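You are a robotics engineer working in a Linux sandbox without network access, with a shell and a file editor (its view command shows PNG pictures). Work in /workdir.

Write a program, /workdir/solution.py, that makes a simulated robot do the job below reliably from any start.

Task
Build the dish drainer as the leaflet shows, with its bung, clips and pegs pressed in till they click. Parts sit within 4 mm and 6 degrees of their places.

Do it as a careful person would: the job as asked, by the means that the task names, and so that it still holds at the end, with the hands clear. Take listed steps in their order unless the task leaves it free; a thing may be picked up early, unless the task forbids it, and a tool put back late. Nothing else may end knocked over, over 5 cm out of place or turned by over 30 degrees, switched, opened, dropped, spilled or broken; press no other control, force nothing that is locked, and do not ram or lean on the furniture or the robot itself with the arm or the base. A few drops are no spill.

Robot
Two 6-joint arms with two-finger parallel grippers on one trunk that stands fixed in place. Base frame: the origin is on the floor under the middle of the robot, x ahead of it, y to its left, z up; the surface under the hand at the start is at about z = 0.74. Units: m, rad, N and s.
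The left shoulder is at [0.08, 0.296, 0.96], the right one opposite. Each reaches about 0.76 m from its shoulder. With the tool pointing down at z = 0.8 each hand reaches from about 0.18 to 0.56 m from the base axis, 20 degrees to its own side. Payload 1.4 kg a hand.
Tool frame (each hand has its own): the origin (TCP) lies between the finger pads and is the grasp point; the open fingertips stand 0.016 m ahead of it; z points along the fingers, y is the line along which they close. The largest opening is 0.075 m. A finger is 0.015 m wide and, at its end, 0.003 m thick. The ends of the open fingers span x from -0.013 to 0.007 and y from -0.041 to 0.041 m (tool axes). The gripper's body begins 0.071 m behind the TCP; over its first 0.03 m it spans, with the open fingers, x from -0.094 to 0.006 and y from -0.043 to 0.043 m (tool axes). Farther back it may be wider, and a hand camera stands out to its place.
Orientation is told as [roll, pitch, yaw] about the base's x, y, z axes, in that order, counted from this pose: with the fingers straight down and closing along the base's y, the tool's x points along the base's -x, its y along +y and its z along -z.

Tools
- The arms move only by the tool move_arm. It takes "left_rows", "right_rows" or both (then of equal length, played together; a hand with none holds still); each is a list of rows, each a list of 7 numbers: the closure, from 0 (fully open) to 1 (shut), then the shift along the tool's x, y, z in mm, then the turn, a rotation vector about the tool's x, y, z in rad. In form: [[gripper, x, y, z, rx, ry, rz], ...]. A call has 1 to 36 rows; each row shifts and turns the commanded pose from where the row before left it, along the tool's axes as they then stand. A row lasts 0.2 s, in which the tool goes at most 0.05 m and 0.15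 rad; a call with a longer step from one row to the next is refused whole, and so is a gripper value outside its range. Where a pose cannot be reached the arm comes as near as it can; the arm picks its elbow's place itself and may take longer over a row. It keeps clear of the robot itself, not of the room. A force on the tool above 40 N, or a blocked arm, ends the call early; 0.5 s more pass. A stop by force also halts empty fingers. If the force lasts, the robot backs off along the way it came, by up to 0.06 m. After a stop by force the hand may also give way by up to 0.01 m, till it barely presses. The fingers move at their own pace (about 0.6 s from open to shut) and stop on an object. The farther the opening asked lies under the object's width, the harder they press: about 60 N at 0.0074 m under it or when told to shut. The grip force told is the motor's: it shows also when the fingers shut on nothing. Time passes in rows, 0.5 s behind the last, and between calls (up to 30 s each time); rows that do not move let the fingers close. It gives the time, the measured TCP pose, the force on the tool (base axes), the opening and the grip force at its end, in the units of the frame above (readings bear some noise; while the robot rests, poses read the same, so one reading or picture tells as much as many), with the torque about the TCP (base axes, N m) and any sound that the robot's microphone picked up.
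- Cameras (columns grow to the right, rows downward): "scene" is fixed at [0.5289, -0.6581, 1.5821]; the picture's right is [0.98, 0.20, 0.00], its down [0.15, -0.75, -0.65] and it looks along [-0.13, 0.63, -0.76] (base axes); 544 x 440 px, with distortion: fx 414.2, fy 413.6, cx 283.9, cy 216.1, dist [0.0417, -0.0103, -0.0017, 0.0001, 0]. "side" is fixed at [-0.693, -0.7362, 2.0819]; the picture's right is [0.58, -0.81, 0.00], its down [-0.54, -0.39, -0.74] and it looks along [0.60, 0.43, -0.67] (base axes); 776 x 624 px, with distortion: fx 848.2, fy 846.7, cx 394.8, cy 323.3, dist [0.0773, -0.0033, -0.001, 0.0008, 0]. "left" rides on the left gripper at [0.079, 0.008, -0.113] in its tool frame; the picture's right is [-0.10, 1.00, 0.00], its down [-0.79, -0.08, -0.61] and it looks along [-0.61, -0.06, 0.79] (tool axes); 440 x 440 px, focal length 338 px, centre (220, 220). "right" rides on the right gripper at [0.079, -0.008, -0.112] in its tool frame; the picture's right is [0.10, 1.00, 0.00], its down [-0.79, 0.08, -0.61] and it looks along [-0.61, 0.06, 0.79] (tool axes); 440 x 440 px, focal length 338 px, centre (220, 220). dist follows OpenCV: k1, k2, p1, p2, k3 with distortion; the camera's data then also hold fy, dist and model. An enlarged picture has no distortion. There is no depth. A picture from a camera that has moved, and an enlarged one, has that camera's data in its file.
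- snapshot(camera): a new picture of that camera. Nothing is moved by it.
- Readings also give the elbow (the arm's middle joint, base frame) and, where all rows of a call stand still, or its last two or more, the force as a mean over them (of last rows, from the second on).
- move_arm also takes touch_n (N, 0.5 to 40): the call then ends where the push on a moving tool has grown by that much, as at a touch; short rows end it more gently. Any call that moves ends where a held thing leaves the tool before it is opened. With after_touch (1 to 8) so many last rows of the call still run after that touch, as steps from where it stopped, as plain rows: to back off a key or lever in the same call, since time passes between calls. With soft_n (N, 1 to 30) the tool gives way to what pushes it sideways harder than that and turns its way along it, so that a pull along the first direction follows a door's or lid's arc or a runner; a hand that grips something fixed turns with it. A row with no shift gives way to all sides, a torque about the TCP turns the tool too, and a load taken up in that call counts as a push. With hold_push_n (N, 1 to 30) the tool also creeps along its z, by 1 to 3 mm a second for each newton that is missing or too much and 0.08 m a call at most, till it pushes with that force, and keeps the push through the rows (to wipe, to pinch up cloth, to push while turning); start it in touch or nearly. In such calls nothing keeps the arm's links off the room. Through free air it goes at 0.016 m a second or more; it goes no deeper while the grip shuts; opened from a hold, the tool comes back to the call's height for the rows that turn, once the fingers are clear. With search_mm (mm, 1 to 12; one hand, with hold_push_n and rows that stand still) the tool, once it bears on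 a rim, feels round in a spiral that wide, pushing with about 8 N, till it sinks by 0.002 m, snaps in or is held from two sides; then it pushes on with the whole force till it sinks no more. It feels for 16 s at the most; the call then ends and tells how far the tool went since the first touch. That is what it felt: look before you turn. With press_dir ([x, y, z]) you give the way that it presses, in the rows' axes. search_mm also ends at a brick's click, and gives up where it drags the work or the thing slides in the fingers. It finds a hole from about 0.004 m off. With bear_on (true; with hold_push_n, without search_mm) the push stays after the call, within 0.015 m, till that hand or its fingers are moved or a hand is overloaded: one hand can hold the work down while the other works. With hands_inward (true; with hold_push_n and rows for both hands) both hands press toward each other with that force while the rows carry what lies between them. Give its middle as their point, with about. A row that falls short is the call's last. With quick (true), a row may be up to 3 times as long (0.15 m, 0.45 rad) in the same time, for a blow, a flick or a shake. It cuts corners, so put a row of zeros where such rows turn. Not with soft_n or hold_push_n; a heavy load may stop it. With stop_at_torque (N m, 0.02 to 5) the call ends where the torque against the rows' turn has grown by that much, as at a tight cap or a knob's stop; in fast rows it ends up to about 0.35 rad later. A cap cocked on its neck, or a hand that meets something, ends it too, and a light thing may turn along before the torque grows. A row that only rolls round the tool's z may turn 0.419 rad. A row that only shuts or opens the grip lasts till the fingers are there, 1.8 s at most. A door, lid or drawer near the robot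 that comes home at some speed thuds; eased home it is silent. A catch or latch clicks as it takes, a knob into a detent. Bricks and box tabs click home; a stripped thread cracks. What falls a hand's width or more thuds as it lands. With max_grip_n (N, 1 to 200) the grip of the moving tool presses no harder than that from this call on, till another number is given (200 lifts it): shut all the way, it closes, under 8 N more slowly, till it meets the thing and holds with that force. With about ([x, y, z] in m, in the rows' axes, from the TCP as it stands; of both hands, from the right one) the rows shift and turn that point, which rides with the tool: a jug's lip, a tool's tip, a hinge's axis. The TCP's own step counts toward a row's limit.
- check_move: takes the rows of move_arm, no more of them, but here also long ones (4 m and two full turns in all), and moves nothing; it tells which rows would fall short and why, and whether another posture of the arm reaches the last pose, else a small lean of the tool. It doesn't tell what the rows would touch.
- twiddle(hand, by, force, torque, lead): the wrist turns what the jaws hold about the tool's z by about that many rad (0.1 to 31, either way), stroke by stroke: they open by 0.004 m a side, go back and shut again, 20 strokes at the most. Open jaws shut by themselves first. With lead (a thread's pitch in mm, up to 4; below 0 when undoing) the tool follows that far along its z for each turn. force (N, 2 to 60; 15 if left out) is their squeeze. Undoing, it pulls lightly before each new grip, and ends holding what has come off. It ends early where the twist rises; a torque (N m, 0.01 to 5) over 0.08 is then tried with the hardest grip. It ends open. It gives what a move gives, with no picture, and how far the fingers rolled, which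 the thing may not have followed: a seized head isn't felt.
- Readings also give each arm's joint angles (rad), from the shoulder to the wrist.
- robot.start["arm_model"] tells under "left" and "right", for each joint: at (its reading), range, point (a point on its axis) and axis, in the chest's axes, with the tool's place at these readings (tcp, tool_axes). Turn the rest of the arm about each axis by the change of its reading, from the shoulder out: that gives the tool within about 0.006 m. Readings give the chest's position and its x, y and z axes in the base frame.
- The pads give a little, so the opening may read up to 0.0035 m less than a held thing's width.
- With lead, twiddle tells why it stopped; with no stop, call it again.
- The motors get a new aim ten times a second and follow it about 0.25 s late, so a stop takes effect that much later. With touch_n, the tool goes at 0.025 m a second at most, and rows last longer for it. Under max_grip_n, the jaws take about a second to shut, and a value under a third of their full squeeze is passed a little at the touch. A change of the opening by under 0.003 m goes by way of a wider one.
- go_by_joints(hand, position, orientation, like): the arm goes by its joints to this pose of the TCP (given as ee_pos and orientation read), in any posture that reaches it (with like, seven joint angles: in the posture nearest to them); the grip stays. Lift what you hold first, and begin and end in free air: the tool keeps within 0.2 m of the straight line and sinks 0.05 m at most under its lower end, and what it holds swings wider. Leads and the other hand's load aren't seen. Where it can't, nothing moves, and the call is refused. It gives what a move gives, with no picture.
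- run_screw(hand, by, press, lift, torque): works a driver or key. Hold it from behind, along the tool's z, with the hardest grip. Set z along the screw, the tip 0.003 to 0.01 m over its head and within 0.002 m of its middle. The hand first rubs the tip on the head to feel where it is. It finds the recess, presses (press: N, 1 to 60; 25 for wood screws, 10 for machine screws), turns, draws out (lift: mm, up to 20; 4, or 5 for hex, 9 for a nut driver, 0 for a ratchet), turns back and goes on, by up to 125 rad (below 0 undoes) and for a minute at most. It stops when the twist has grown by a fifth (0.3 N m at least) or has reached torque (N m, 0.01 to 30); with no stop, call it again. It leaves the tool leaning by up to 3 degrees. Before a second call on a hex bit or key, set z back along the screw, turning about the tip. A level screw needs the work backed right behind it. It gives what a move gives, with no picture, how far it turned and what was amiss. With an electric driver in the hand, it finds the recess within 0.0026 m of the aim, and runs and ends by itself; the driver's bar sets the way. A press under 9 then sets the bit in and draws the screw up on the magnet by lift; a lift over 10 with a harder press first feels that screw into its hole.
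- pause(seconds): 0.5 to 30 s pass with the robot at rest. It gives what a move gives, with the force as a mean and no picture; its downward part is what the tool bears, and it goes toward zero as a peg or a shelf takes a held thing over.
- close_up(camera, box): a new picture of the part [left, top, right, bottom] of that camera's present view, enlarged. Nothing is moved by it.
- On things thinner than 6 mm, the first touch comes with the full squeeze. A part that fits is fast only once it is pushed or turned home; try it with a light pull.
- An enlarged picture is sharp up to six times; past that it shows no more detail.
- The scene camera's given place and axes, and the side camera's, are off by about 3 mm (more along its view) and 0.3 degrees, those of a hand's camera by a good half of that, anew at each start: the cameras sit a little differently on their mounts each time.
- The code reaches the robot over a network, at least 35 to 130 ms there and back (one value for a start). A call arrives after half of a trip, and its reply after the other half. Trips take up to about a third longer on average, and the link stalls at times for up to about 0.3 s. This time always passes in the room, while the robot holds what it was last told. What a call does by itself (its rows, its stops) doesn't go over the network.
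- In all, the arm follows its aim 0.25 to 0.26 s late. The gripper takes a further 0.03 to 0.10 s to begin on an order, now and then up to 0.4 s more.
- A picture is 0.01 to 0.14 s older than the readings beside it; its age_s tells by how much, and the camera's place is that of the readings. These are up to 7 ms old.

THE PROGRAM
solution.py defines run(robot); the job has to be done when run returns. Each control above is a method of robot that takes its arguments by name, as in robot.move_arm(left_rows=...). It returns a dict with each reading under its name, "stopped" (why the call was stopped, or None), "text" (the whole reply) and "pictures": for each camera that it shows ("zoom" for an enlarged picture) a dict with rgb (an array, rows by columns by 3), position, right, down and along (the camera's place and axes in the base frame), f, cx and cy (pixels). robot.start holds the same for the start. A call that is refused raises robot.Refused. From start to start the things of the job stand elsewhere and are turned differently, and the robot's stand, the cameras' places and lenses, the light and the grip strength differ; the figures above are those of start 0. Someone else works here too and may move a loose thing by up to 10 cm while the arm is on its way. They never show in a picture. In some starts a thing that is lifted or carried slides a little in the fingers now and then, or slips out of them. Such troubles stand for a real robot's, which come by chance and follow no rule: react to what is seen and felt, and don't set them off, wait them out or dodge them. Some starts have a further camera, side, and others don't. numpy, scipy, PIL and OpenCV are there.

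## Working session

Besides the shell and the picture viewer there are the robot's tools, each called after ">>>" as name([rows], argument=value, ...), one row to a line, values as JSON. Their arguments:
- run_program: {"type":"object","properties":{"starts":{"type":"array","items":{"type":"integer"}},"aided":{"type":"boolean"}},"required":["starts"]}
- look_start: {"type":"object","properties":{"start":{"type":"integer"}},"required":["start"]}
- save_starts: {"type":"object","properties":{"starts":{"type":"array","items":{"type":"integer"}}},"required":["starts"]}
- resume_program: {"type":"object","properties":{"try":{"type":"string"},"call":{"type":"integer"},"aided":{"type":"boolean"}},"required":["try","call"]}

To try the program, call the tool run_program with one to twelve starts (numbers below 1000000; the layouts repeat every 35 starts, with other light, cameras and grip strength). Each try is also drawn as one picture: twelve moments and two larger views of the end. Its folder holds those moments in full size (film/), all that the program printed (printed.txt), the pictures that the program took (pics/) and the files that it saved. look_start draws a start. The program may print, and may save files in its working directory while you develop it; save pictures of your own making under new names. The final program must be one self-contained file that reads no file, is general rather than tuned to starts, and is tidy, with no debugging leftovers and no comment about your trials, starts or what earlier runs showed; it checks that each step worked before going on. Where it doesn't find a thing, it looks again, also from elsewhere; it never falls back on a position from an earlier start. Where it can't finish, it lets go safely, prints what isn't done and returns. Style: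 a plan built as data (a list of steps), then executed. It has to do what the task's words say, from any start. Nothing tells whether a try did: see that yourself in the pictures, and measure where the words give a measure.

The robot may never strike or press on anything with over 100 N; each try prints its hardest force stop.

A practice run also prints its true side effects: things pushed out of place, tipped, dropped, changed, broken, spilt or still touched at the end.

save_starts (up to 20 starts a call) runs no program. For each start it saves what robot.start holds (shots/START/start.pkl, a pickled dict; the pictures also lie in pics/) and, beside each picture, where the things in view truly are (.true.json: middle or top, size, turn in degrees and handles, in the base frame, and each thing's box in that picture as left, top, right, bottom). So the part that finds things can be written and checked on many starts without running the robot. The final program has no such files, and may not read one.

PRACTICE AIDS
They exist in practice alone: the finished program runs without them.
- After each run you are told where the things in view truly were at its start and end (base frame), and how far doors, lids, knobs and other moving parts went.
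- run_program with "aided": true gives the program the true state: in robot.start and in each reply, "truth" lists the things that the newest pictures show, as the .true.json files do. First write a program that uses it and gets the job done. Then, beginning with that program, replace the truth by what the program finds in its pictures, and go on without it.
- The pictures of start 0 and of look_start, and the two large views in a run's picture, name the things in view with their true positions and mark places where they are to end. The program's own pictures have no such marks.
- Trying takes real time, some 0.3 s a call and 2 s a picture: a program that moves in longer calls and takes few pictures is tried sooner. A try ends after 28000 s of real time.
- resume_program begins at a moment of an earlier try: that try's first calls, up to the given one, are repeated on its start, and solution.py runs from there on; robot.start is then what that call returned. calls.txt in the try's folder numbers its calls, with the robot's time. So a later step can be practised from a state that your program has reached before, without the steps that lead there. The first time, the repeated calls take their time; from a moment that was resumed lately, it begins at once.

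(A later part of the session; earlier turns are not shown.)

View /workdir/pics/m.png

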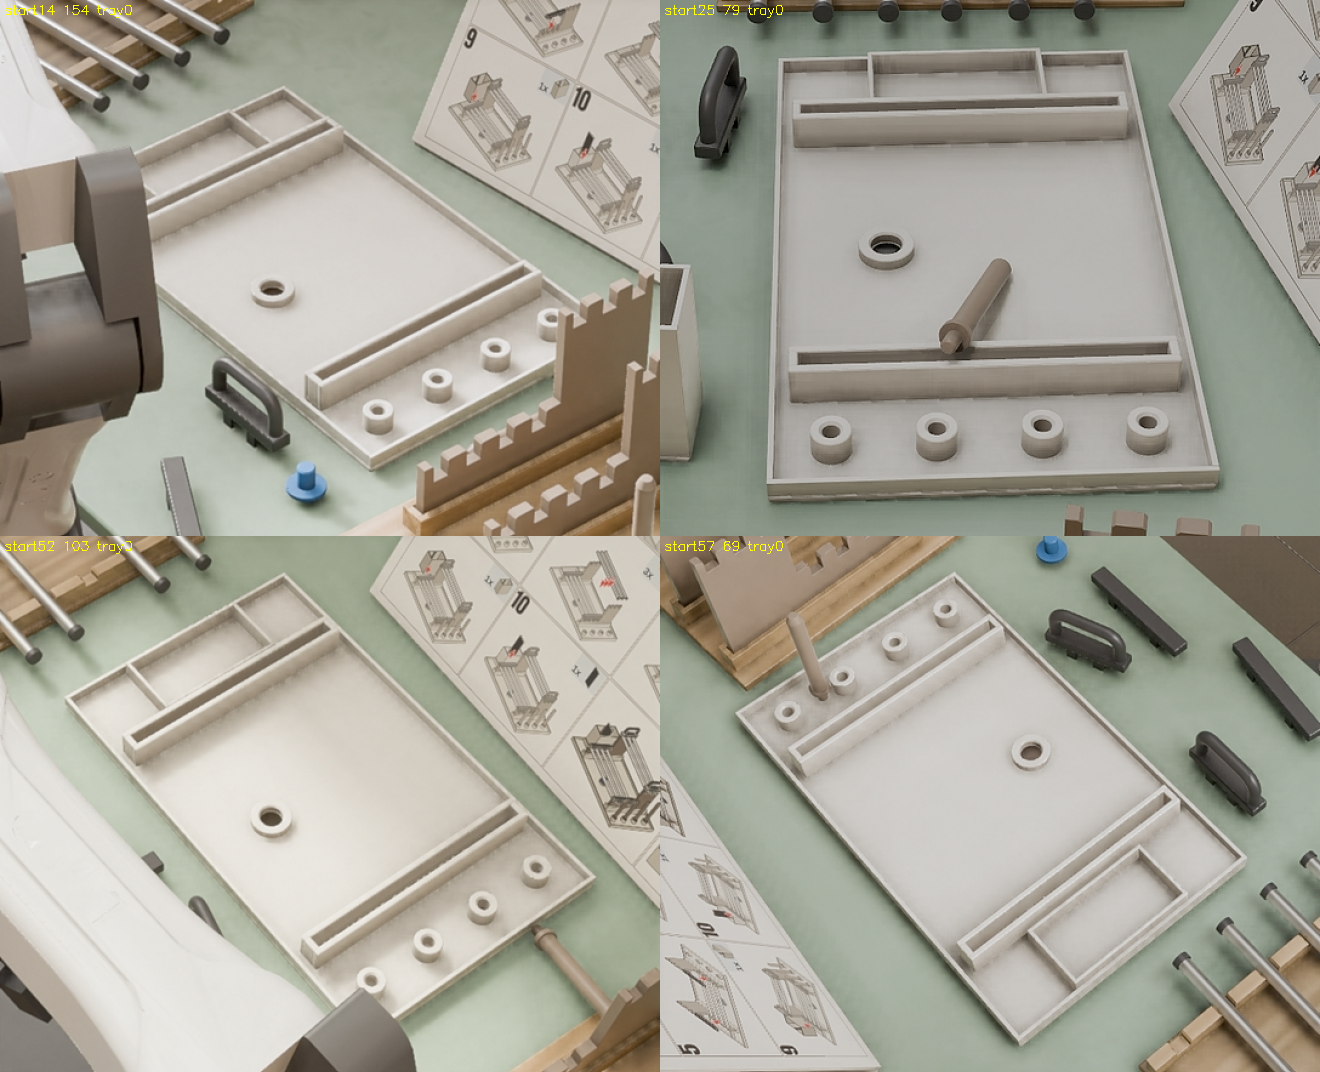

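```bash
cd /workdir; df -h . | tail -1; wc -l src/*.py; cat src/c_parts.py src/c_qkinds.py
```

```text
/dev/vda        252G   48G   34G  60% /
   201 src/a_math.py
   104 src/b_geom.py
    96 src/c_parts.py
   124 src/c_qkinds.py
   253 src/d_vision.py
    97 src/d_wfind.py
   156 src/e_belief.py
   206 src/f_arm.py
   272 src/g_cell.py
   119 src/h_space.py
   231 src/i_survey.py
    92 src/j_grasp.py
    52 src/k_plan.py
   169 src/k_rmoves.py
   295 src/l_hands.py
    89 src/l_mcheck.py
   151 src/m_job.py
  2707 total

# ---------------------------------------------------------------- the kit, in mm
# Each part has its origin at the middle of its foot and lies as in the finished drainer:
# x from the low end of the sides to the high end, y from the pegs to the pot.

FLOOR = 5
SLOT_Y, SLOT_TOP = 105, 26
SOCKET_Y, SOCKET_XS, SOCKET_TOP = -147.1, (75, 25, -25, -75), 17.7
DRAIN_X, DRAIN_TOP = -45, 10.8
POCKET_Y, POCKET_TOP = 145.1, 19.2
LOW_NOTCHES, LOW_BED, LOW_TOP = (1, -25, -51, -77), 36.6, 49.4
HIGH_NOTCHES, HIGH_BED, HIGH_TOP = (78.2, 54.2, 30.2), 107, 120
CLIP_LEG, PEG_SHANK = 9.5, 11
BOARD, CRADLE_ROD_Z = 8, 21
HOLDER_SLOTS, HOLDER_PEGS, HOLDER_PEG_Y, HOLDER_DIVIDER = (65, 0), (82.5, 27.5, -27.5, -82.5), -70, (-160, -60)


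def comb(ends, notches, bed, top):
    """The teeth of a side, their corners chamfered."""
    marks = [ends[0], *(x for notch in sorted(notches) for x in about(notch, 11)), ends[1]]
    return [Solid([(x, y, z) for y in (-3.8, 3.8) for x, z in
                   ((a, bed), (b, bed), (a, top - 1.6), (b, top - 1.6),
                    (a + 1.6 * (a != ends[0]), top), (b - 1.6 * (b != ends[1]), top))], "brown")
            for a, b in zip(marks[::2], marks[1::2])]


def clip(length, leg_x):
    return [box(about(0, length), (-7.3, 7.3), (CLIP_LEG, 17.2), "black")] + \
           [box(about(x, 8.7), (side * 4.4, side * 7.3), (0, CLIP_LEG), "black") for x in (-leg_x, leg_x) for side in (-1, 1)]


def handle():
    path = [(29, 17.2, 0)] + [(17 + 12 * np.cos(a), 31.4 + 12 * np.sin(a), a) for a in np.linspace(0, np.pi / 2, 4)]
    path += [(-x, z, np.pi - a) for x, z, a in path[::-1]]
    angles = np.arange(12)[:, None] * np.pi / 6
    rings = [(x, 0, z) + 4.9 * (np.cos(angles) * (np.cos(a), 0, np.sin(a)) + np.sin(angles) * Y) for x, z, a in path]
    return [Solid(np.vstack(pair), "black") for pair in zip(rings, rings[1:])]


TRAY = Shape([box((-105, 105), (-176.1, 176.1), (2.6, FLOOR), "plastic"),
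              *walls((0, 0), (204, 346.2), 3, (FLOOR, 13.5), "plastic"),
              *(w for y in (SLOT_Y, -SLOT_Y) for w in walls((0, y), (181.2, 9.1), 4.6, (FLOOR, SLOT_TOP), "plastic")),
              *(s for x in SOCKET_XS for s in socket(x, SOCKET_Y, (FLOOR, SOCKET_TOP), 19.5, 8.6, "plastic")),
              *socket(DRAIN_X, 0, (FLOOR, DRAIN_TOP), 29.7, 16.3, "plastic"),
              *walls((0, POCKET_Y), (97.5, 47.6), 2.8, (FLOOR, POCKET_TOP), "plastic")], 4)
HOLDER = Shape([box((-199, 102), (-100, 90), (0, BOARD), "wood"),
                *(w for y in HOLDER_SLOTS for w in walls((0, y), (182, 9.5), 4.7, (BOARD, 22.6), "wood")),
                *(turned([(BOARD, 21.6), (21, 21.6)], "wood", (x, HOLDER_PEG_Y, 0)) for x in HOLDER_PEGS),
                *walls(HOLDER_DIVIDER, (4.5, 41), 3.5, (BOARD, 23), "wood")], 5)
CRADLE = Shape([box((-147.3, 147.3), (-80, 80), (0, BOARD), "wood"),
                *(box((-145, 145), about(y, 10), (BOARD, 16.5), "wood") for y in (-70, 70)),
                *(box(np.clip(about(x, 26), -145, 145), about(y, 10), (16.5, 23.5), "wood")
                  for x in range(-140, 141, 40) for y in (-70, 70))], 5)
SIDE = Shape([box((-90, 90), (-3.8, 3.8), (0, LOW_BED), "brown"), box((18.2, 90), (-3.8, 3.8), (LOW_BED, HIGH_BED), "brown"),
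              *comb((-90, 18.2), LOW_NOTCHES, LOW_BED, LOW_TOP), *comb((18.2, 90), HIGH_NOTCHES, HIGH_BED, HIGH_TOP)])
ROD = Shape([turned([(-110.5, 10), (110.5, 10)], "steel", axis=Y),
             *(turned([(end * 110.5, 13), (end * 115.5, 13)], "black", axis=Y) for end in (-1, 1))])
LONG_CLIP = Shape(clip(104, 26))
HANDLE_CLIP = Shape(clip(72, 12) + handle())
BUNG = Shape([turned([(0, 16), (6.2, 16)], "blue"), turned([(6.2, 26), (9, 26)], "blue"),
              turned([(9, 12), (23, 12), (24, 10)], "blue")])
PEG = Shape([turned([(0, 7.6), (PEG_SHANK, 7.6)], "brown"), turned([(PEG_SHANK, 15.9), (14.5, 15.9)], "brown"),
             turned([(14.5, 11.6), (98.4, 11.6), (103, 7)], "brown")])
POT = Shape([box((-48, 48), (-23, 23), (0, 3), "plastic"), *walls((0, 0), (90.2, 40.2), 2.9, (3, 84.5), "plastic"),
             *(box((a * 2.2, a * 5.9), (b * 16.3, b * 20.1), (3, 80.7), "plastic") for a in (-1, 1) for b in (-1, 1))])
DIVIDER = Shape([box((-1.5, 1.5), (-19.5, 19.5), (0, 100), "black")])


# ---------------------------------------------------------------- the gripper, in tool axes

def finger(side):
    """A finger, its pad lying in the plane y = 0."""
    tip, knee, root, top = ([(x, side * y, z) for x in xs for y in ys] for z, xs, ys in (
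        (16, (-6.5, 6.2), (0, 2.7)), (-7.5, (-27, 6.2), (0.4, 6.3)),
        (-50.5, (-68, 6.6), (4.4, 23.6)), (-58, (-74, 6.6), (4.4, 24))))
    return Shape([Solid(tip + knee, "robot"), Solid(knee + root, "robot"), Solid(root + top, "robot"),
                  box((-97, -60), (side * 4, side * 24), (-67, -50), "robot"),
                  box((-94, 6.6), (-side * 38, side * 24), (-68, -58), "robot")])


FINGERS = {side: finger(side) for side in (-1, 1)}
PALM = Shape([box((-94, 6), (-43, 43), (-85, -68), "robot"), box((-95, -75), (-15, 15), (-107, -84), "robot"),
              turned([(-85, 58), (-200, 58)], "robot", (-44, 0, 0), sides=12)], 8)
HAND_CAMERA = Shape([box((72, 101), (-21, 21), (-136, -107), "robot"), box((-20, 80), (-12, 12), (-135, -112), "robot")], 8)


# ---------------------------------------------------------------- the surroundings

TABLE_Z = 0.74
TABLE = Shape([box((-1500, 1500), (-1500, 1500), (-40, 0), "table")])
LEAFLET = Shape([Solid([(x + t, y, z) for x, z in ((0, 0), (153, 260)) for y in (-207, 207) for t in (0, 3)], "plastic"),
                 box((3, 190), (-205, 205), (0, 1), "plastic")], 8)
BEAM = Shape([box((-65, 164.5), (-433, 433), (797, 859), "black")], 7)
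POSTS = Shape([turned([(859, 70), (1600, 70)], "robot", (-45, 0, 0), sides=8),
               *(turned([(859, 116), (965, 116)], "robot", (60, y, 0), sides=12) for y in (-300, 300))], 15)
WALL = Shape([box((-400, 900), (45, 50), (700, 1400), "robot"), box((-400, 650), (-50, 50), (1140, 1260), "robot")], 20)

# ---------------------------------------------------------------- kinds of things and ways to hold them

PAD = at_mm(0, 0, 9)


@dataclass
class Grip:
    place: np.ndarray  # the tool's pose in the part's axes
    width: float
    cost: float
    skew: float = 0.0  # the angle between the pads and the faces that they close on


def grips(spots, closing, width, tilts, skews=(0,), both_ways=False, down=-Z):
    """Grips with the pads at (x, y, z, cost) spots, leaning about the line along which they close."""
    return [Grip(at_mm(x, y, z) @ pose(turn=np.c_[np.cross(way, down), way, down] @ rot(X * skew * DEG) @ rot(-Y * tilt * DEG))
                 @ inverse(PAD), width * MM, cost + (skew / 20) ** 2, skew * DEG)
            for x, y, z, cost in spots for tilt in tilts for skew in skews for way in (closing, -closing)[:1 + both_ways]]


def turns(axis, step):
    return pose(turn=rot(np.arange(0, 360, step)[:, None] * DEG * axis))


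@dataclass(eq=False)
class Kind:
    name: str
    shape: Shape
    colour: str
    count: int = 1
    twins: np.ndarray = field(default_factory=lambda: turns(Z, 360))  # the turns that leave it looking the same
    grips: list = field(default_factory=list)
    axis: np.ndarray = None  # if it is round
    sunk: float = 0.0  # how deep it sits in its seat
    slant: tuple = (0, 0)  # tilts (degrees) that dip its foot into the seat along x and y; below 0 if it hooks over it
    bite: float = 4 * MM  # how far it has to dip in till the seat guides it
    draw: float = 4.0  # the sideways force that its seat can take
    rough: list = field(default_factory=list)  # grips that only do for fetching it from an awkward place
    falls: tuple = ()  # the turns (degrees) in which it may lie after a fall
    prone: list = field(default_factory=list)  # the grips for it then

    @cached_property
    def rests(self):
        """Its poses on a level floor with its middle over the origin: upright, then fallen."""
        places = pose(turn=rot(np.array([(0, 0, 0), *self.falls]) * DEG))
        return [shifted(place, -np.r_[(place[:3, :3] @ self.shape.middle)[:2], min(0, *apply(place, self.shape.corners)[:, 2])])
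                for place in places]

    @property
    def good_fit(self):
        """The share of its outline that has to show in a picture; steel mirrors what lies round it."""
        return 0.3 if self.colour == "steel" else 0.42

    @property
    def straddles(self):
        return self.name.endswith("clip")

    def slants(self):
        """The ways in which it can be drawn into its seat, each with the shift and tilt to start from."""
        along, across = self.slant
        ways = [unit(np.array([x, y, 0])) for x in ((-1, 1) if along else (0,)) for y in (-1, 1)]
        return [(way, np.r_[-1.7 * MM * way, np.sign(way[[1, 0]]) * [-across * DEG, along * DEG], 0]) for way in ways]

    @property
    def stands(self):
        return self.name not in ("divider", "peg")

    @property
    def foot(self):
        """Two points far apart that tell whether it is in its seat."""
        half = self.shape.high * (X, Y)[self.shape.high[:2].argmax()]
        return np.array([half, -half])


TILTS = (-25, -12, 0, 10, 20, 30, 40, 50, 60)
LOW_TILTS = (-15, 0, 15, 30)
SKEWS = (-36, -27, -18, -9, 0, 9, 18, 27, 36)
KINDS = {kind.name: kind for kind in (
    Kind("beam", BEAM, "black"),
    Kind("tray", TRAY, "plastic"),
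    Kind("leaflet", LEAFLET, "plastic"),
    Kind("holder", HOLDER, "wood"),
    Kind("cradle", CRADLE, "wood", 1, turns(Z, 180)),
    Kind("side", SIDE, "brown", 2, sunk=21 * MM, slant=(1.2, 8),
         grips=grips([(30, 0, 94, 0), (42, 0, 100, 0.2), (30, 0, 75, 0.2), (0, 0, 33, 0.6), (-35, 0, 33, 3), (72, 0, 97, 2.5)],
                     Y, 8, TILTS, both_ways=True),
         falls=((90, 0, 0), (-90, 0, 0)),
         prone=[grip for face in (1, -1) for grip in grips([(x, face * y, LOW_TOP / 2, y / 5 - x / 50) for x in (-12, -38, -64) for y in (3.7, 5)],
                                                           Z, LOW_TOP, LOW_TILTS, both_ways=True, down=-Y * face)]),
    Kind("peg", PEG, "brown", 4, turns(Z, 15), axis=Z, sunk=11 * MM, slant=(8, 8),
         grips=grips([(0, 0, 60, 0), (0, 0, 80, 0.1)], Y, 12, TILTS), falls=((0, 91.4, 0),),
         prone=grips([(x, 0, z, x / 5) for x in (1.5, 4) for z in (24, 36, 48, 90)], Y, 12, LOW_TILTS, both_ways=True, down=-X)),
    Kind("divider", DIVIDER, "black", 1, turns(Z, 180), sunk=81 * MM, slant=(12, 12), bite=8 * MM, draw=1.2,
         grips=grips([(0, y, z, abs(y) / 60 + (z < 90) / 3) for y in (0, -13, 13) for z in (94, 68, 48, 32)],
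                     X, 3, (-60, -50, -38, *TILTS, 70)) + grips([(0, 0, 94.5, 1.5)], Y, 39, TILTS),
         falls=((0, 90, 0),),
         prone=grips([(x, 0, z, x - 5) for x in (5.8, 7) for z in (15, 35, 55)], Y, 39, (-10, 0, 10), both_ways=True, down=-X)),
    Kind("pot", POT, "plastic", 1, turns(Z, 180), sunk=14 * MM, slant=(2, 4),
         grips=grips([(0, 0, 70, 0), (25, 0, 70, 0.5), (-25, 0, 70, 0.5)], Y, 46, TILTS)
         + grips([(x, 21.5, 73, 1) for x in (-26, 26)], Y, 2.9, TILTS[:-3], both_ways=True)
         + grips([(46.5, 0, 73, 1.2)], X, 2.9, TILTS[:-3], both_ways=True),
         rough=grips([(x, 0, 76, 0) for x in (-36, 0, 36)], Y, 46, TILTS[2::2], SKEWS[2:-2:2])
         + grips([(x, 21.5, 77, 1) for x in (-30, 30)], Y, 2.9, TILTS[::2], SKEWS, True)
         + grips([(46.5, 0, 77, 1)], X, 2.9, TILTS[::2], SKEWS, True)),
    Kind("bung", BUNG, "blue", 1, turns(Z, 15), axis=Z, sunk=6 * MM, slant=(6, 6),
         grips=grips([(0, 0, 19, 0)], Y, 12, TILTS[1:4]) + grips([(0, 0, 21.5, 0.2)], Y, 12, TILTS),
         rough=grips([(0, 0, 21.5, 0)], Y, 12, TILTS, SKEWS), falls=((0, 116.6, 0), (0, 51, 0))),
    Kind("handle clip", HANDLE_CLIP, "black", 2, turns(Z, 180), sunk=9 * MM, slant=(0, -12),
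         grips=grips([(0, 0, 18, 0), (0, 0, 20, 0.3), (12, 0, 19, 0.5), (-12, 0, 19, 0.5)], Y, 14.6, TILTS),
         rough=grips([(0, 0, 43.4, 0), (-22, 0, 42, 0.4), (22, 0, 42, 0.4), (-29, 0, 32, 0.7), (29, 0, 32, 0.7)], Y, 9.8, TILTS[::2], SKEWS),
         falls=((93, 0, 0),),
         prone=grips([(x, y, 27, y / 5) for x in (-29, 29) for y in (1, 3.5)], X, 9.8, LOW_TILTS, both_ways=True, down=-Y)),
    Kind("long clip", LONG_CLIP, "black", 2, turns(Z, 180), sunk=9 * MM, slant=(0, -12),
         grips=grips([(0, 0, 17, 0), (0, 0, 19, 0.3), (20, 0, 18, 0.6), (-20, 0, 18, 0.6)], Y, 14.6, TILTS),
         rough=grips([(x, 0, 14, abs(x) / 80) for x in (-42, 0, 42)], Y, 14.6, TILTS[::2], SKEWS),
         falls=((90, 0, 0), (0, 180, 0)),
         prone=grips([(x, y, 13.35, y / 5) for x in (-42, 42) for y in (0.5, 3)], Z, 7.7, LOW_TILTS, both_ways=True, down=-Y)
         + grips([(x, 0, z, 0) for x in (-42, 42) for z in (9.5, 7)], Y, 14.6, (*LOW_TILTS, 45), both_ways=True, down=Z)),
    Kind("rod", ROD, "steel", 7, (turns(Z, 180)[:, None] @ turns(Y, 6)).reshape(-1, 4, 4), axis=Y, sunk=13 * MM, slant=(0, -2.5),
         grips=grips([(0, y, 1.5, (y / 40) ** 2) for y in (0, -20, 20, -40, 40)], X, 10, (-30, -15, 0, 15, 30, 45)),
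         rough=grips([(0, y, z, (y / 70) ** 2 + (z - 1.5) ** 2 / 3) for y in (-99, -80, -55, 0, 55, 80, 99) for z in (1.5, 3, 4.3, 5.3)],
                     X, 10, (-30, -15, 0, 14, 26, 36, 45))),
)}
```

```bash
cd /workdir; cat src/g_cell.py src/i_survey.py
```

```text
# ---------------------------------------------------------------- the workplace as seen so far

class Thing(Frame):
    def __init__(self, belief, kind):
        super().__init__(belief)
        self.kind, self.shape, self.known, self.fitted, self.pinned = kind, kind.shape, False, False, False

    def looseness(self, shift_mm, turn_deg):
        """The covariance for a shift and a turn about its middle: along the pads that hold it, or a fixture's along the table."""
        pivot, covariance = pose(self.shape.middle), spread(shift_mm, turn_deg)
        if isinstance(self.parent, Hand):
            pivot, covariance = inverse(self.local) @ PAD, covariance * ([1, 0.002] * 3 if self.pinned else [1, 0.05, 1, 1, 1, 1])
        elif not self.kind.grips:
            covariance = covariance * [1, 1, 0, 0, 0, 0.2]
        free = np.diag(1 - np.r_[0, 0, 0, np.zeros(3) if self.kind.axis is None else self.kind.axis]) @ carry_twist(pivot)
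        return free @ covariance @ free.T

    @property
    def corners(self):
        return apply(self.place, self.shape.frame)

    @property
    def middle(self):
        return apply(self.place, self.shape.middle[None])[0]


class Cell:
    """The robot, its cameras and the things before it."""

    SURE_FIT, GOOD_ENDS, ENOUGH_EDGE = 0.6, 0.28, 80

    def __init__(self, robot):
        self.robot = robot = Link(robot)
        self.belief, self.random = Belief(), np.random.default_rng(0)
        self.table = Frame(self.belief, None, level(0, 0, TABLE_Z), spread(np.array([0, 0, 1]), 0))
        self.arms = [Arm(robot, name, self.belief) for name in HANDS]
        self.cameras = [Camera(robot, name, self.belief) for name in ("scene", "side") if name in robot.start["pictures"]]
        self.stock = {name: [Thing(self.belief, kind) for _ in range(kind.count)] for name, kind in KINDS.items()}
        self.beam, self.tray, self.holder, self.cradle = (self.stock[name][0] for name in ("beam", "tray", "holder", "cradle"))
        self.beam.loosen(spread(0.5, 0.03))
        self.beam.known = True
        self.attempt, self.mishaps = None, []  # an arm and its tool's pose: the latest hold, and those that went wrong
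        self.faults, self.extent = [], self.table_extent()
        self.room = [(POSTS, np.eye(4)), (WALL, level(0, self.extent[1, 1]))]

    def table_extent(self):
        """The table's corners, near right and far left. A wall with a window sill runs along its left edge."""
        middle, half, step = np.array([0.55, 0.05]), np.array([0.5, 0.8]), 5 * MM
        green = sum(Search(c.lens, colour_maps(c.lens)["table"], middle, half, TABLE_Z, step).flat > 0.6 for c in self.cameras) > 0
        ends = [np.flatnonzero(green.sum(axis) > 20) for axis in (0, 1)]
        if min(map(len, ends)) < 80:
            return np.array([middle - 0.8 * half, middle + 0.7 * half])
        return middle - half + np.array([cells[[0, -1]] for cells in ends]).T * step

    @property
    def things(self):
        return [thing for group in self.stock.values() for thing in group if thing.known]

    def sway(self, lean_deg):
        """The rack has been touched: it may have shifted, its sides rocked in their slots, and its rods slid."""
        self.tray.loosen(self.tray.looseness(0.2, 0.15))
        for thing in self.things:
            if thing.fitted and thing.kind.name == "side":
                thing.loosen(spread(np.array([0.1, 0.2, 0]), np.array([lean_deg, 0, 0])))
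            elif thing.fitted and thing.kind.name == "rod":
                thing.loosen(spread(np.array([0.1, lean_deg, 0]), 0))

    def pack(self, fixture):
        """Count the parts in a fixture as pieces of it, till they have been seen one by one."""
        parts = [thing for group in self.stock.values() for thing in group if thing.parent is fixture]
        pieces = [Solid(apply(part.local, solid.corners) / MM, solid.material) for part in parts for solid in part.shape.solids]
        fixture.shape = Shape(fixture.kind.shape.solids + pieces, 5)
        for part in parts:
            part.known = False

    def over_tray(self, place):
        return self.tray.known and (abs((inverse(self.tray.place) @ place)[:2, 3]) < TRAY.high[:2]).all()

    def other(self, arm):
        return self.arms[arm is self.arms[0]]

    def robot_scene(self, camera):
        return self.room[:1] + [piece for arm in self.arms for i, piece in enumerate(arm.body(arm.hand.q, arm.gap))
                                if arm.camera is not camera or i < 3]

    def backdrop(self, camera, without):
        """All that is known but one thing, in a camera's axes."""
        scene = [(t.shape, t.place) for t in self.things if t is not without] + [(TABLE, self.table.place)]
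        back = inverse(camera.place)
        return [(shape, back @ place) for shape, place in scene + self.robot_scene(camera)]

    def fit(self, camera, view, thing, covariance=None, tries=1):
        """The best fit of a thing's edges in a picture, near where it is expected."""
        relative, doubt = self.belief.doubt(thing, camera)
        covariance = doubt if covariance is None else covariance
        view.place, others = camera.place, self.backdrop(camera, thing)
        best = Fit(view, [(thing.shape, relative)] + others, covariance)
        for _ in range(tries - 1):
            if best.score > self.SURE_FIT and best.ends > self.GOOD_ENDS:
                break
            start = nudged(relative, self.random.multivariate_normal(np.zeros(6), covariance))
            best = max(best, Fit(view, [(thing.shape, start)] + others, covariance / 2), key=lambda fit: fit.score + fit.ends / 3)
        return best

    def measure(self, camera, view, thing, tries=1, good=None):
        """Learn from a picture where a thing is. Gives whether it was seen there."""
        fit, good = self.fit(camera, view, thing, tries=tries), good or thing.kind.good_fit
        movable = not thing.fitted if thing.kind.grips else camera in self.cameras
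        if fit.count and thing.known and movable and (fit.score < good + 0.1 or fit.surprise > 4):
            relative, doubt = self.belief.doubt(thing, camera)
            slack = doubt + thing.looseness(4, 4)
            wide = self.fit(camera, view, thing, slack, 3)
            better = wide.score > max(fit.score + 0.14, good + 0.08) or (fit.surprise > 4 and wide.score > self.SURE_FIT)
            if better and wide.count >= self.ENOUGH_EDGE:
                off = np.linalg.solve(slack @ wide.information + np.eye(6), slack @ wide.information @ difference(relative, wide.place))
                thing.loosen(thing.looseness(1.5 + np.linalg.norm(off[:3]) / MM / 2, 1 + np.linalg.norm(off[3:]) / DEG / 2))
                fit = wide
        seen = fit.score > good and fit.surprise < 5
        if seen:
            trust = np.clip((fit.score - thing.kind.good_fit + 0.07) / 0.3, 0, 1) ** 2
            self.belief.learn(thing, camera, fit.place, fit.information * trust, fit.gradient * trust)
            self.keep_up(thing)
        return seen

    def keep_up(self, thing):
        """Nothing that lies on the table reaches down into it."""
        for _ in range(2 * (thing.parent is self.table)):
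            lowest = thing.shape.corners[apply(thing.local, thing.shape.corners)[:, 2].argmin()]
            depth, up = -apply(thing.local, lowest[None])[0, 2], thing.local[2, :3]
            slope = np.r_[up, np.cross(lowest, up)]
            if depth > MM:
                self.belief.learn(thing, self.table, shifted(thing.local, Z * depth), np.outer(slope, slope) / (0.5 * MM) ** 2)

    def look(self, camera, things, points=None, tries=1, good=None):
        """Take a picture of some points, or of the last thing, and measure each thing in it. Gives those seen."""
        points = things[-1].corners if points is None else points
        doubt = np.sqrt(np.trace(self.belief.doubt(things[-1], camera)[1][:3, :3]))
        view = camera.shoot(np.vstack([points + step * (2 * doubt + 5 * MM) for step in (X, Y, -X, -Y)]))
        return [thing for thing in things if view and self.measure(camera, view, thing, tries, good)]

    def refind(self, camera, thing, shift_mm, turn_deg, margin=0.08):
        """Seek a thing that may have slid and turned by about this much."""
        slack = thing.looseness(shift_mm, turn_deg)
        view = camera.shoot(np.vstack([thing.corners + step * 2 * shift_mm * MM for step in (X, Y, Z, -X, -Y, -Z)]))
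        fit = view and self.fit(camera, view, thing, self.belief.doubt(thing, camera)[1] + slack, 14)
        if not fit or fit.score < thing.kind.good_fit + margin or fit.count < self.ENOUGH_EDGE:
            return False
        thing.loosen(slack * 4)
        self.belief.learn(thing, camera, fit.place, fit.information, fit.gradient)
        self.keep_up(thing)
        return True

    def measure_fingers(self, arm):
        """Learn where the hand's camera sits from where the fingers show in its picture."""
        shape = Shape([Solid(solid.corners / MM + Y * side * arm.gap / MM / 2, "robot")
                       for side in (-1, 1) for solid in FINGERS[side].solids[:2]])
        view = arm.camera.shoot(apply(arm.hand.place, shape.frame))
        relative, covariance = self.belief.doubt(arm.hand, arm.camera)
        fit = Fit(view, [(shape, relative)] + self.backdrop(arm.camera, None), covariance)
        if fit.score > 0.55:
            self.belief.learn(arm.hand, arm.camera, fit.place, fit.information, fit.gradient)

    # ---- finding things anew

    def suits(self, camera, view, colour):
        """For each pixel, from 1 where it has a colour to -1 where not; 0 where something known explains it."""
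        alike = {"steel": ("steel", "black", "plastic"), "black": ("steel", "black"), "wood": ("wood", "brown")}.get(colour, [colour])
        back = inverse(camera.place)

        def uncovered(scene):
            scene = [(shape, back @ place) for shape, place in scene if apply(back @ place, shape.frame)[:, 2].max() > 0]
            return 1.0 - cv2.dilate(silhouette(scene, view.project, view.size), np.ones((5, 5)))

        if not view.colours:
            bare = uncovered([(t.shape, t.place) for t in self.things] + self.robot_scene(camera)) * view.shows(self.extent, TABLE_Z)
            view.colours = colour_maps(view, bare.astype(np.float32))
        suits = np.maximum(2 * view.colours[colour] - 1, -uncovered([(t.shape, t.place) for t in self.things if t.kind.grips]))
        explained = [(t.shape, t.place) for t in self.things if t.kind.colour in alike] + self.robot_scene(camera)
        return (suits * uncovered(explained) * (view.image.sum(2) > 0)).astype(np.float32)

    def guesses(self, camera, view, kind, zone, fallen=False):
        """Where in a zone of the table a picture seems to show a kind of thing, likeliest first."""
        shape, floor, found = self.missing(kind)[0].shape, self.table.place[2, 3], []
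        sizes = np.sort(shape.high - shape.low)
        step, pitch = np.clip(sizes[1] / 12, 1.5 * MM, 5 * MM), max(0.06, sizes[1] * 0.7)
        view.place, suits = camera.place, self.suits(camera, view, kind.colour)
        for rest in kind.rests if fallen else kind.rests[:1]:
            period = 360 if rest[2, 2] < 0.99 else 180 if kind.axis is Y else 360 / len(kind.twins)
            yaws = np.arange(0, period, np.clip(sizes[1] / sizes[2] * 60, 4, 8)) * DEG
            search = Search(view, suits, zone.mean(0), np.ptp(zone, axis=0) / 2, floor + apply(rest, shape.middle[None])[0, 2], step)
            spots = search.spots(pitch, sizes[1] * min(sizes[2], pitch) * 0.3)
            found += search.best(shape, [level(x, y, floor, yaw) @ rest for x, y in spots for yaw in yaws], pitch * 0.6, 4 * step)
        kept = []
        for score, place in sorted(found, key=lambda guess: -guess[0]):
            on_table = ((place[:2, 3] > self.extent[0] - 0.01) & (place[:2, 3] < self.extent[1] + 0.01)).all()
            if score > 0.3 and on_table and all(distance(place, other) > 0.03 or angle(place @ kind.twins, other).min() > 0.4 for _, other in kept):
                kept.append((score, place))
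        return sorted(kept, key=lambda guess: 0.2 * self.over_tray(guess[1]) - guess[0])

    def likeness(self, camera, view, thing, relative):
        """How well the colours inside and round a silhouette bear out a thing at this pose, up to 1."""
        kind, scene = thing.kind, [(thing.shape, relative)]

        def mean(colour, mask):
            return (self.suits(camera, view, colour) * mask).sum() / max(mask.sum(), 1)

        inside = silhouette(scene, view.project, view.size)
        around = cv2.dilate(inside, np.ones((2 * int(6 * MM * view.f / relative[2, 3]) + 3,) * 2)) - inside
        colours = {solid.material for solid in kind.shape.solids} - {"hole"}
        within = min(mean(colour, silhouette(scene, view.project, view.size, colour)) for colour in colours)
        return 0.6 * within - 0.4 * mean(kind.colour, around)

    def merit(self, camera, view, thing, fit):
        """How well a picture bears out a fit: about 1.6 for the true thing, and 0 if its edges alone rule it out."""
        sound = fit.score > thing.kind.good_fit and fit.ends > self.GOOD_ENDS and fit.count >= self.ENOUGH_EDGE
        return fit.score + fit.ends + self.likeness(camera, view, thing, fit.place) / 2 if sound else 0.0

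    def rival_merit(self, camera, view, thing, fit):
        """How well the same blot in a picture does for the other kind of clip."""
        rival = self.stock["long clip" if thing.kind.name == "handle clip" else "handle clip"][0]
        others = self.backdrop(camera, thing)
        fits = [Fit(view, [(rival.shape, fit.place @ at_mm(x, 0, 0))] + others, spread(np.array([5, 2, 1]), 2)) for x in (-16, 0, 16)]
        return self.merit(camera, view, rival, max(fits, key=lambda other: other.score + other.ends / 3))

    def bed(self, shape, place, rise):
        """How high over the table a guess lies on known things, if it is moved by `rise` for each metre."""
        def depths(height):
            spots = apply(shifted(place, rise * height), shape.skin[::5])
            return np.min([t.shape.distance(apply(inverse(t.place), spots), 0.02) for t in self.things], 0)

        if depths(0).min() > 4 * MM:
            return 0.0
        return next((height for height in np.arange(7, 30, 3) * MM if (depths(height) < -MM).mean() < 0.06), 7 * MM)

    def confirm(self, camera, thing, place):
        """Check a guess in an enlarged picture, and take it on if it holds."""
        rise = camera.place[:3, 3] - apply(place, thing.shape.middle[None])[0]
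        rise /= rise[2]
        height = self.bed(thing.shape, place, rise) if thing.kind.grips else 0.0
        lean = 0.5 + height / MM / 2 if height else 0.2 if place[2, 2] > 0.99 else 1.5
        lifted = np.r_[rise * (5 * MM + height / 3 if height else 0.3 * MM), 0, 0, 0]
        upright = carry_twist(pose(thing.shape.middle, place[:3, :3].T))

        def doubt(shift_mm, turn_deg):
            return upright @ (spread(np.array([shift_mm, shift_mm, 0.1]), np.array([lean, lean, turn_deg])) + np.outer(lifted, lifted)) @ upright.T

        before = thing.parent, thing.local
        thing.reset(self.table, inverse(self.table.place) @ shifted(place, rise * height), doubt(40, 20))
        view = camera.shoot(np.vstack([thing.corners + step * 0.015 for step in (X, Y, -X, -Y)]))
        askew = np.sqrt(np.diag(self.belief.doubt(self.table, camera)[1])[3:].mean()) / DEG
        fit = view and self.fit(camera, view, thing, doubt(7, 5) + spread(2.3 + 3 * askew, 0.2 + askew), tries=5 + int(3 * askew))
        merit = self.merit(camera, view, thing, fit) if fit else 0.0
        if merit > 1.05 and not (thing.kind.straddles and self.rival_merit(camera, view, thing, fit) > merit):
            self.belief.learn(thing, camera, fit.place, fit.information, fit.gradient)
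            self.keep_up(thing)
            thing.known = True
        else:
            thing.reset(*before, doubt(5, 3))
        say('     confirm',tag(thing),thing.known,'merit %.2f'%merit,(apply(place,thing.shape.middle[None])[0]*1e3).round(),'up',place[2,:3].round(1),'h %.0f'%(height*1e3))  #D

    def missing(self, kind):
        return [thing for thing in self.stock[kind.name] if not thing.known]

    def find(self, camera, kinds, zone, fallen):
        """Look for the missing things of some kinds in one picture of a zone."""
        corners = np.array([(x, y, self.table.place[2, 3] + z) for x in zone[:, 0] for y in zone[:, 1] for z in (0, 0.08)])
        view = camera.shoot(corners) if any(map(self.missing, kinds)) else None
        for kind in kinds if view else ():
            for _, place in self.guesses(camera, view, kind, zone, fallen)[:len(self.missing(kind)) + 3] if self.missing(kind) else ():
                if self.missing(kind) and not any(t.known and distance(t.place, place) < 0.012 for t in self.stock[kind.name]):
                    self.confirm(camera, self.missing(kind)[0], place)

# ---------------------------------------------------------------- getting to know the workplace

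def travel(cell, arm, goal):
    load = arm.held and (arm.held.shape, arm.held.local)
    if not arm.follow(Space(cell, arm).route(goal, arm.gap, load)):
        raise Trouble("the %s arm was stopped on its way" % arm.name)


TABLE_TOP = np.array([(x, y, TABLE_Z) for x in np.arange(0.18, 0.72, 0.04) for y in np.arange(-0.52, 0.6, 0.04)])


def hidden(cell, arm, q, spots):
    """Which spots an arm in this posture hides from the scene camera."""
    lens = cell.cameras[0].lens
    back = inverse(lens.place)
    return lens.cast([(shape, back @ place) for shape, place in arm.body(q, arm.OPEN)], lens.project(apply(back, spots)))[0] >= 0


def park(cell, arm, work=(), spots=TABLE_TOP):
    """Fold an arm back to where it hides the fewest spots, away from the poses that the other hand is to work in."""
    other = cell.other(arm)
    bodies = [piece for tool in work for piece in other.body(other.hand.joints_for(tool)[0], other.OPEN)]
    inward = np.arange(-20 if arm.name == "left" else -95, 81, 25) * DEG  # the left arm has the wall beside it
    postures = np.array([[arm.side * swivel, -0.55, 1.95, 1.35, np.pi / 2, 0] for swivel in inward])
    free = Space(cell, arm, also=bodies).clearance(postures, arm.OPEN, 0.03)
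    costs = [hidden(cell, arm, q, spots).sum() + 4 * abs(q[0]) + 1e5 * (0.03 - clear) - 5 * np.allclose(q, arm.goal)
             + sum(500 * max(0, 0.36 - np.linalg.norm((arm.hand.pose_at(q) - tool)[:2, 3])) for tool in work)
             for q, clear in zip(postures, free)]
    goal = postures[np.argmin(costs)]
    if abs(goal - arm.goal).max() > 0.01:
        travel(cell, arm, goal)


def viewpoint(cell, arm, target, unlike=(), lowest=0.9, farthest=0.36):
    """A posture from which the hand's camera sees a point past the fingers, as unlike some others as may be."""
    count, mount = 600, arm.camera.local
    turn = Rotation.from_euler("zyx", cell.random.uniform(-1, 1, (count, 3)) * [2, 0.7, 0.7]).as_matrix() @ FINGERS_DOWN
    sight = mount[:3, 3] + (mount[:3, :3] @ unit(Z - 0.3 * Y)) * cell.random.uniform(farthest - 0.12, farthest, (count, 1))
    places = pose(target - (turn @ sight[..., None])[..., 0], turn)
    postures, room = arm.hand.joints_for(places)
    postures = postures[(room > 0.12) & (places[:, 2, 3] > lowest) & (places[:, 0, 3] > 0.28 - 0.1 * (target[0] < 0.35))]
    novelty = np.minimum.reduce([np.linalg.norm(postures - q, axis=1) for q in unlike] + [np.full(len(postures), 1.3)])
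    space = Space(cell, arm)
    for q in postures[np.argsort(0.25 * np.linalg.norm(postures - arm.goal, axis=1) - novelty)][:60]:
        if space.clearance(q[None], arm.gap, 0.05)[0] > 0.045:
            return q
    return None


def calibrate(cell, arm):
    """Look at the tray and its neighbours from several postures, to learn where the hand truly is."""
    used, successes = [], 0
    near = min((cell.holder, cell.cradle), key=lambda thing: np.linalg.norm(thing.middle - arm.kinematics.base))
    while successes < 5:
        if len(used) > 18:
            raise Trouble("the %s hand's camera does not make out the tray" % arm.name)
        thing = near if successes == 3 and len(used) < 6 and near.known else cell.tray
        q = viewpoint(cell, arm, thing.middle + Y * arm.side * 0.05 * (thing is cell.tray), used, 0.93 if successes < 2 else 0.87)
        good = max(0.6 - 0.012 * (len(used) - successes), 0.48) if thing is cell.tray else 0.44
        used.append(arm.goal if q is None else q)
        if q is None:
            continue
        travel(cell, arm, q)
        if not cell.look(arm.camera, [thing], tries=8, good=good):
            arm.hand.forget(0.4)
            successes = min(successes, 2)
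            if not cell.look(arm.camera, [thing], tries=14, good=good):
                continue
        successes += 1
        if successes in (1, 4):
            cell.measure_fingers(arm)
            arm.set_gap(0.03)
    park(cell, arm)


def stocked(cell):
    """Where the holder and the cradle keep their parts: kind, fixture and pose on it."""
    return [*(("side", cell.holder, at_mm(0, y, BOARD)) for y in HOLDER_SLOTS),
            *(("peg", cell.holder, at_mm(x, HOLDER_PEG_Y, BOARD + 3)) for x in HOLDER_PEGS),
            ("divider", cell.holder, at_mm(*HOLDER_DIVIDER, BOARD)),
            *(("rod", cell.cradle, at_mm(x, 0, CRADLE_ROD_Z)) for x in range(-120, 121, 40))]


def check_stock(cell, camera, kinds):
    """See which of the fixtures' places hold a missing part of some kinds."""
    for fixture in (cell.holder, cell.cradle):
        places = [(KINDS[name], local) for name, owner, local in stocked(cell)
                  if owner is fixture and KINDS[name] in kinds and cell.missing(KINDS[name])]
        view = camera.shoot(np.vstack([fixture.corners + Z * rise for rise in (0, 0.08)])) if fixture.known and places else None
        if not view or not cell.measure(camera, view, fixture):
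            continue
        fixture.shape = fixture.kind.shape
        for kind, local in places:
            if cell.missing(kind) and not any(t.known and distance(t.place, fixture.place @ local) < 0.025 for t in cell.stock[kind.name]):
                thing = cell.missing(kind)[0]
                thing.reset(fixture, local, spread(np.array([0.8, 6 if kind.name == "rod" else 0.8, 0.5]), np.array([1, 1, 0.5])))
                thing.known = cell.measure(camera, view, thing)


def zones(cell, middle, size):
    return np.clip(middle[:2] + np.array([[-1], [1]]) * size / 2, cell.extent[0] - 0.04, cell.extent[1] + 0.04)


def views_past_arms(cell):
    """The fixed cameras; and the scene camera again, with the arms parked elsewhere, while they have hidden anything."""
    yield from cell.cameras
    unseen = TABLE_TOP
    for _ in range(2):
        unseen = unseen[np.any([hidden(cell, arm, arm.goal, unseen) for arm in cell.arms], 0)]
        if len(unseen) < 5:
            return
        for arm in cell.arms:
            park(cell, arm, spots=unseen)
        yield cell.cameras[0]


def in_sight(cell, camera, place, robot, spots):
    """Which spots a camera at this pose sees past the robot and the things."""
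    back, lens = inverse(place), camera.lens
    own = apply(back, spots)
    pixels = lens.project(own)
    depth = lens.cast([(shape, back @ at) for shape, at in robot + [(t.shape, t.place) for t in cell.things]], pixels)[1]
    return lens.holds(pixels, 20) & (depth > own[:, 2]) & (own[:, 2] < (9 if camera in cell.cameras else 0.55))


def sweep(cell, kinds, areas, fallen):
    """Look over some zones from close by with the hands' cameras, each time where they have been seen least."""
    spots = TABLE_TOP + Z * 0.015
    wanted = np.any([((spots[:, :2] > low) & (spots[:, :2] < high)).all(1) for low, high in areas], 0) * 1.0
    for camera in cell.cameras:
        wanted[in_sight(cell, camera, camera.place, cell.robot_scene(camera), spots)] *= 0.6
    for _ in range(10):
        options = []
        for target in cell.random.choice(spots, 14, p=wanted / wanted.sum()) if any(map(cell.missing, kinds)) and wanted.any() else ():
            arm = min(cell.arms, key=lambda a: np.linalg.norm(target - a.kinematics.base))
            q = viewpoint(cell, arm, target, farthest=0.44)
            if q is not None:
                body = arm.body(q, arm.gap)[:3]
                shown = in_sight(cell, arm.camera, body[2][1] @ arm.camera.local, body, spots)
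                options.append((wanted @ shown, arm, q, shown))
        gain, arm, q, shown = max(options, key=lambda option: option[0], default=[0] * 4)
        say('sweep gain %.1f of %.1f'%(gain,wanted.sum()))  #D
        if gain < 2:
            return
        wanted[shown] *= 0.25
        with suppress(Trouble):
            park(cell, cell.other(arm))
            travel(cell, arm, q)
            check_stock(cell, arm.camera, kinds)
            cell.find(arm.camera, kinds, np.array([spots[shown].min(0) - 0.05, spots[shown].max(0) + 0.05])[:, :2], fallen)


def search_all(cell, names, spots, size, fallen=False):
    """Look for what is missing with the fixed cameras, then with those of the hands."""
    kinds, areas = [KINDS[name] for name in names], [zones(cell, spot, size) for spot in spots]
    for camera in views_past_arms(cell):
        check_stock(cell, camera, kinds)
        for area in areas:
            cell.find(camera, kinds, area, fallen)
        if not any(map(cell.missing, kinds)):
            return
    sweep(cell, kinds, areas, fallen)


def whole_table(cell):
    return [cell.tray.middle + (x, y, 0) for x, y in ((-0.12, 0), (0, -0.36), (-0.02, 0.36))], np.array([0.66, 0.52])


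def find_fixtures(cell, spots, size):
    """Look for the tray, the leaflet and the stands, and see which parts the stands hold."""
    search_all(cell, ("tray", "leaflet", "holder", "cradle"), spots, size)
    for arm in cell.arms:
        park(cell, arm)
    for camera in cell.cameras:
        if cell.tray.known:
            cell.look(camera, [cell.tray])
        check_stock(cell, camera, KINDS.values())
    for fixture in (cell.holder, cell.cradle):
        fixture.shape = fixture.kind.shape if fixture.known else fixture.shape


def follow_fixtures(cell):
    """Make sure that the tray and the stands are where they were, or find them anew. Gives those that have moved."""
    before = {fixture: fixture.place for fixture in (cell.tray, cell.holder, cell.cradle) if fixture.known}
    for fixture, place in before.items():
        fixture.known = any([cell.look(camera, [fixture]) for camera in cell.cameras])
        if not fixture.known and fixture is not cell.tray:
            cell.pack(fixture)
    gone = [place[:3, 3] for fixture, place in before.items() if not fixture.known]
    if gone:
        find_fixtures(cell, gone, np.array([0.7, 0.8]))
        cell.tray.known = True  # if it is only hidden from the fixed cameras, those of the hands will see it
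    return [fixture for fixture, place in before.items() if distance(place, fixture.place) > 4 * MM]


def survey(cell):
    """Find the tray and the parts, and learn how the cameras and arms truly stand."""
    for name, fixture, local in stocked(cell):
        if fixture is cell.holder:
            next(thing for thing in cell.stock[name] if thing.parent is None).reset(fixture, local, spread(0, 0))
    cell.pack(cell.holder)
    for arm in cell.arms:
        park(cell, arm)
    cell.look(cell.cameras[0], [cell.beam], tries=3, good=0.58)
    find_fixtures(cell, [np.array([0.5, 0.05, TABLE_Z])], np.array([0.8, 1.4]))
    if not cell.tray.known:
        raise Trouble("the tray is nowhere to be seen")
    for arm in cell.arms:
        calibrate(cell, arm)
    if not (cell.holder.known and cell.cradle.known):
        find_fixtures(cell, *whole_table(cell))
    search_all(cell, ("side", "peg", "divider", "pot", "bung", "handle clip", "long clip", "rod"), *whole_table(cell))
    say('missing',[tag(t) for g in cell.stock.values() for t in g if not t.known]); checkpoint(cell,'survey')  #D


def recheck(cell, part):
    """Measure anew where the loose parts of a kind lie; those that don't show count as missing."""
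    for thing in cell.stock[part]:
        if thing.known and not thing.fitted:
            thing.known = any([cell.refind(camera, thing, 6, 5) for camera in cell.cameras])


def take_stock(cell, part):
    """Find anew what has been lost from sight."""
    follow_fixtures(cell)
    for thing in cell.missing(KINDS[part]):
        if thing.parent is not None:
            search_all(cell, [part], [np.r_[thing.middle[:2], TABLE_Z]], np.array([0.42, 0.42]), fallen=True)
    search_all(cell, [part], *whole_table(cell), fallen=True)
    say('missing',[tag(t) for g in cell.stock.values() for t in g if not t.known])  #D
```

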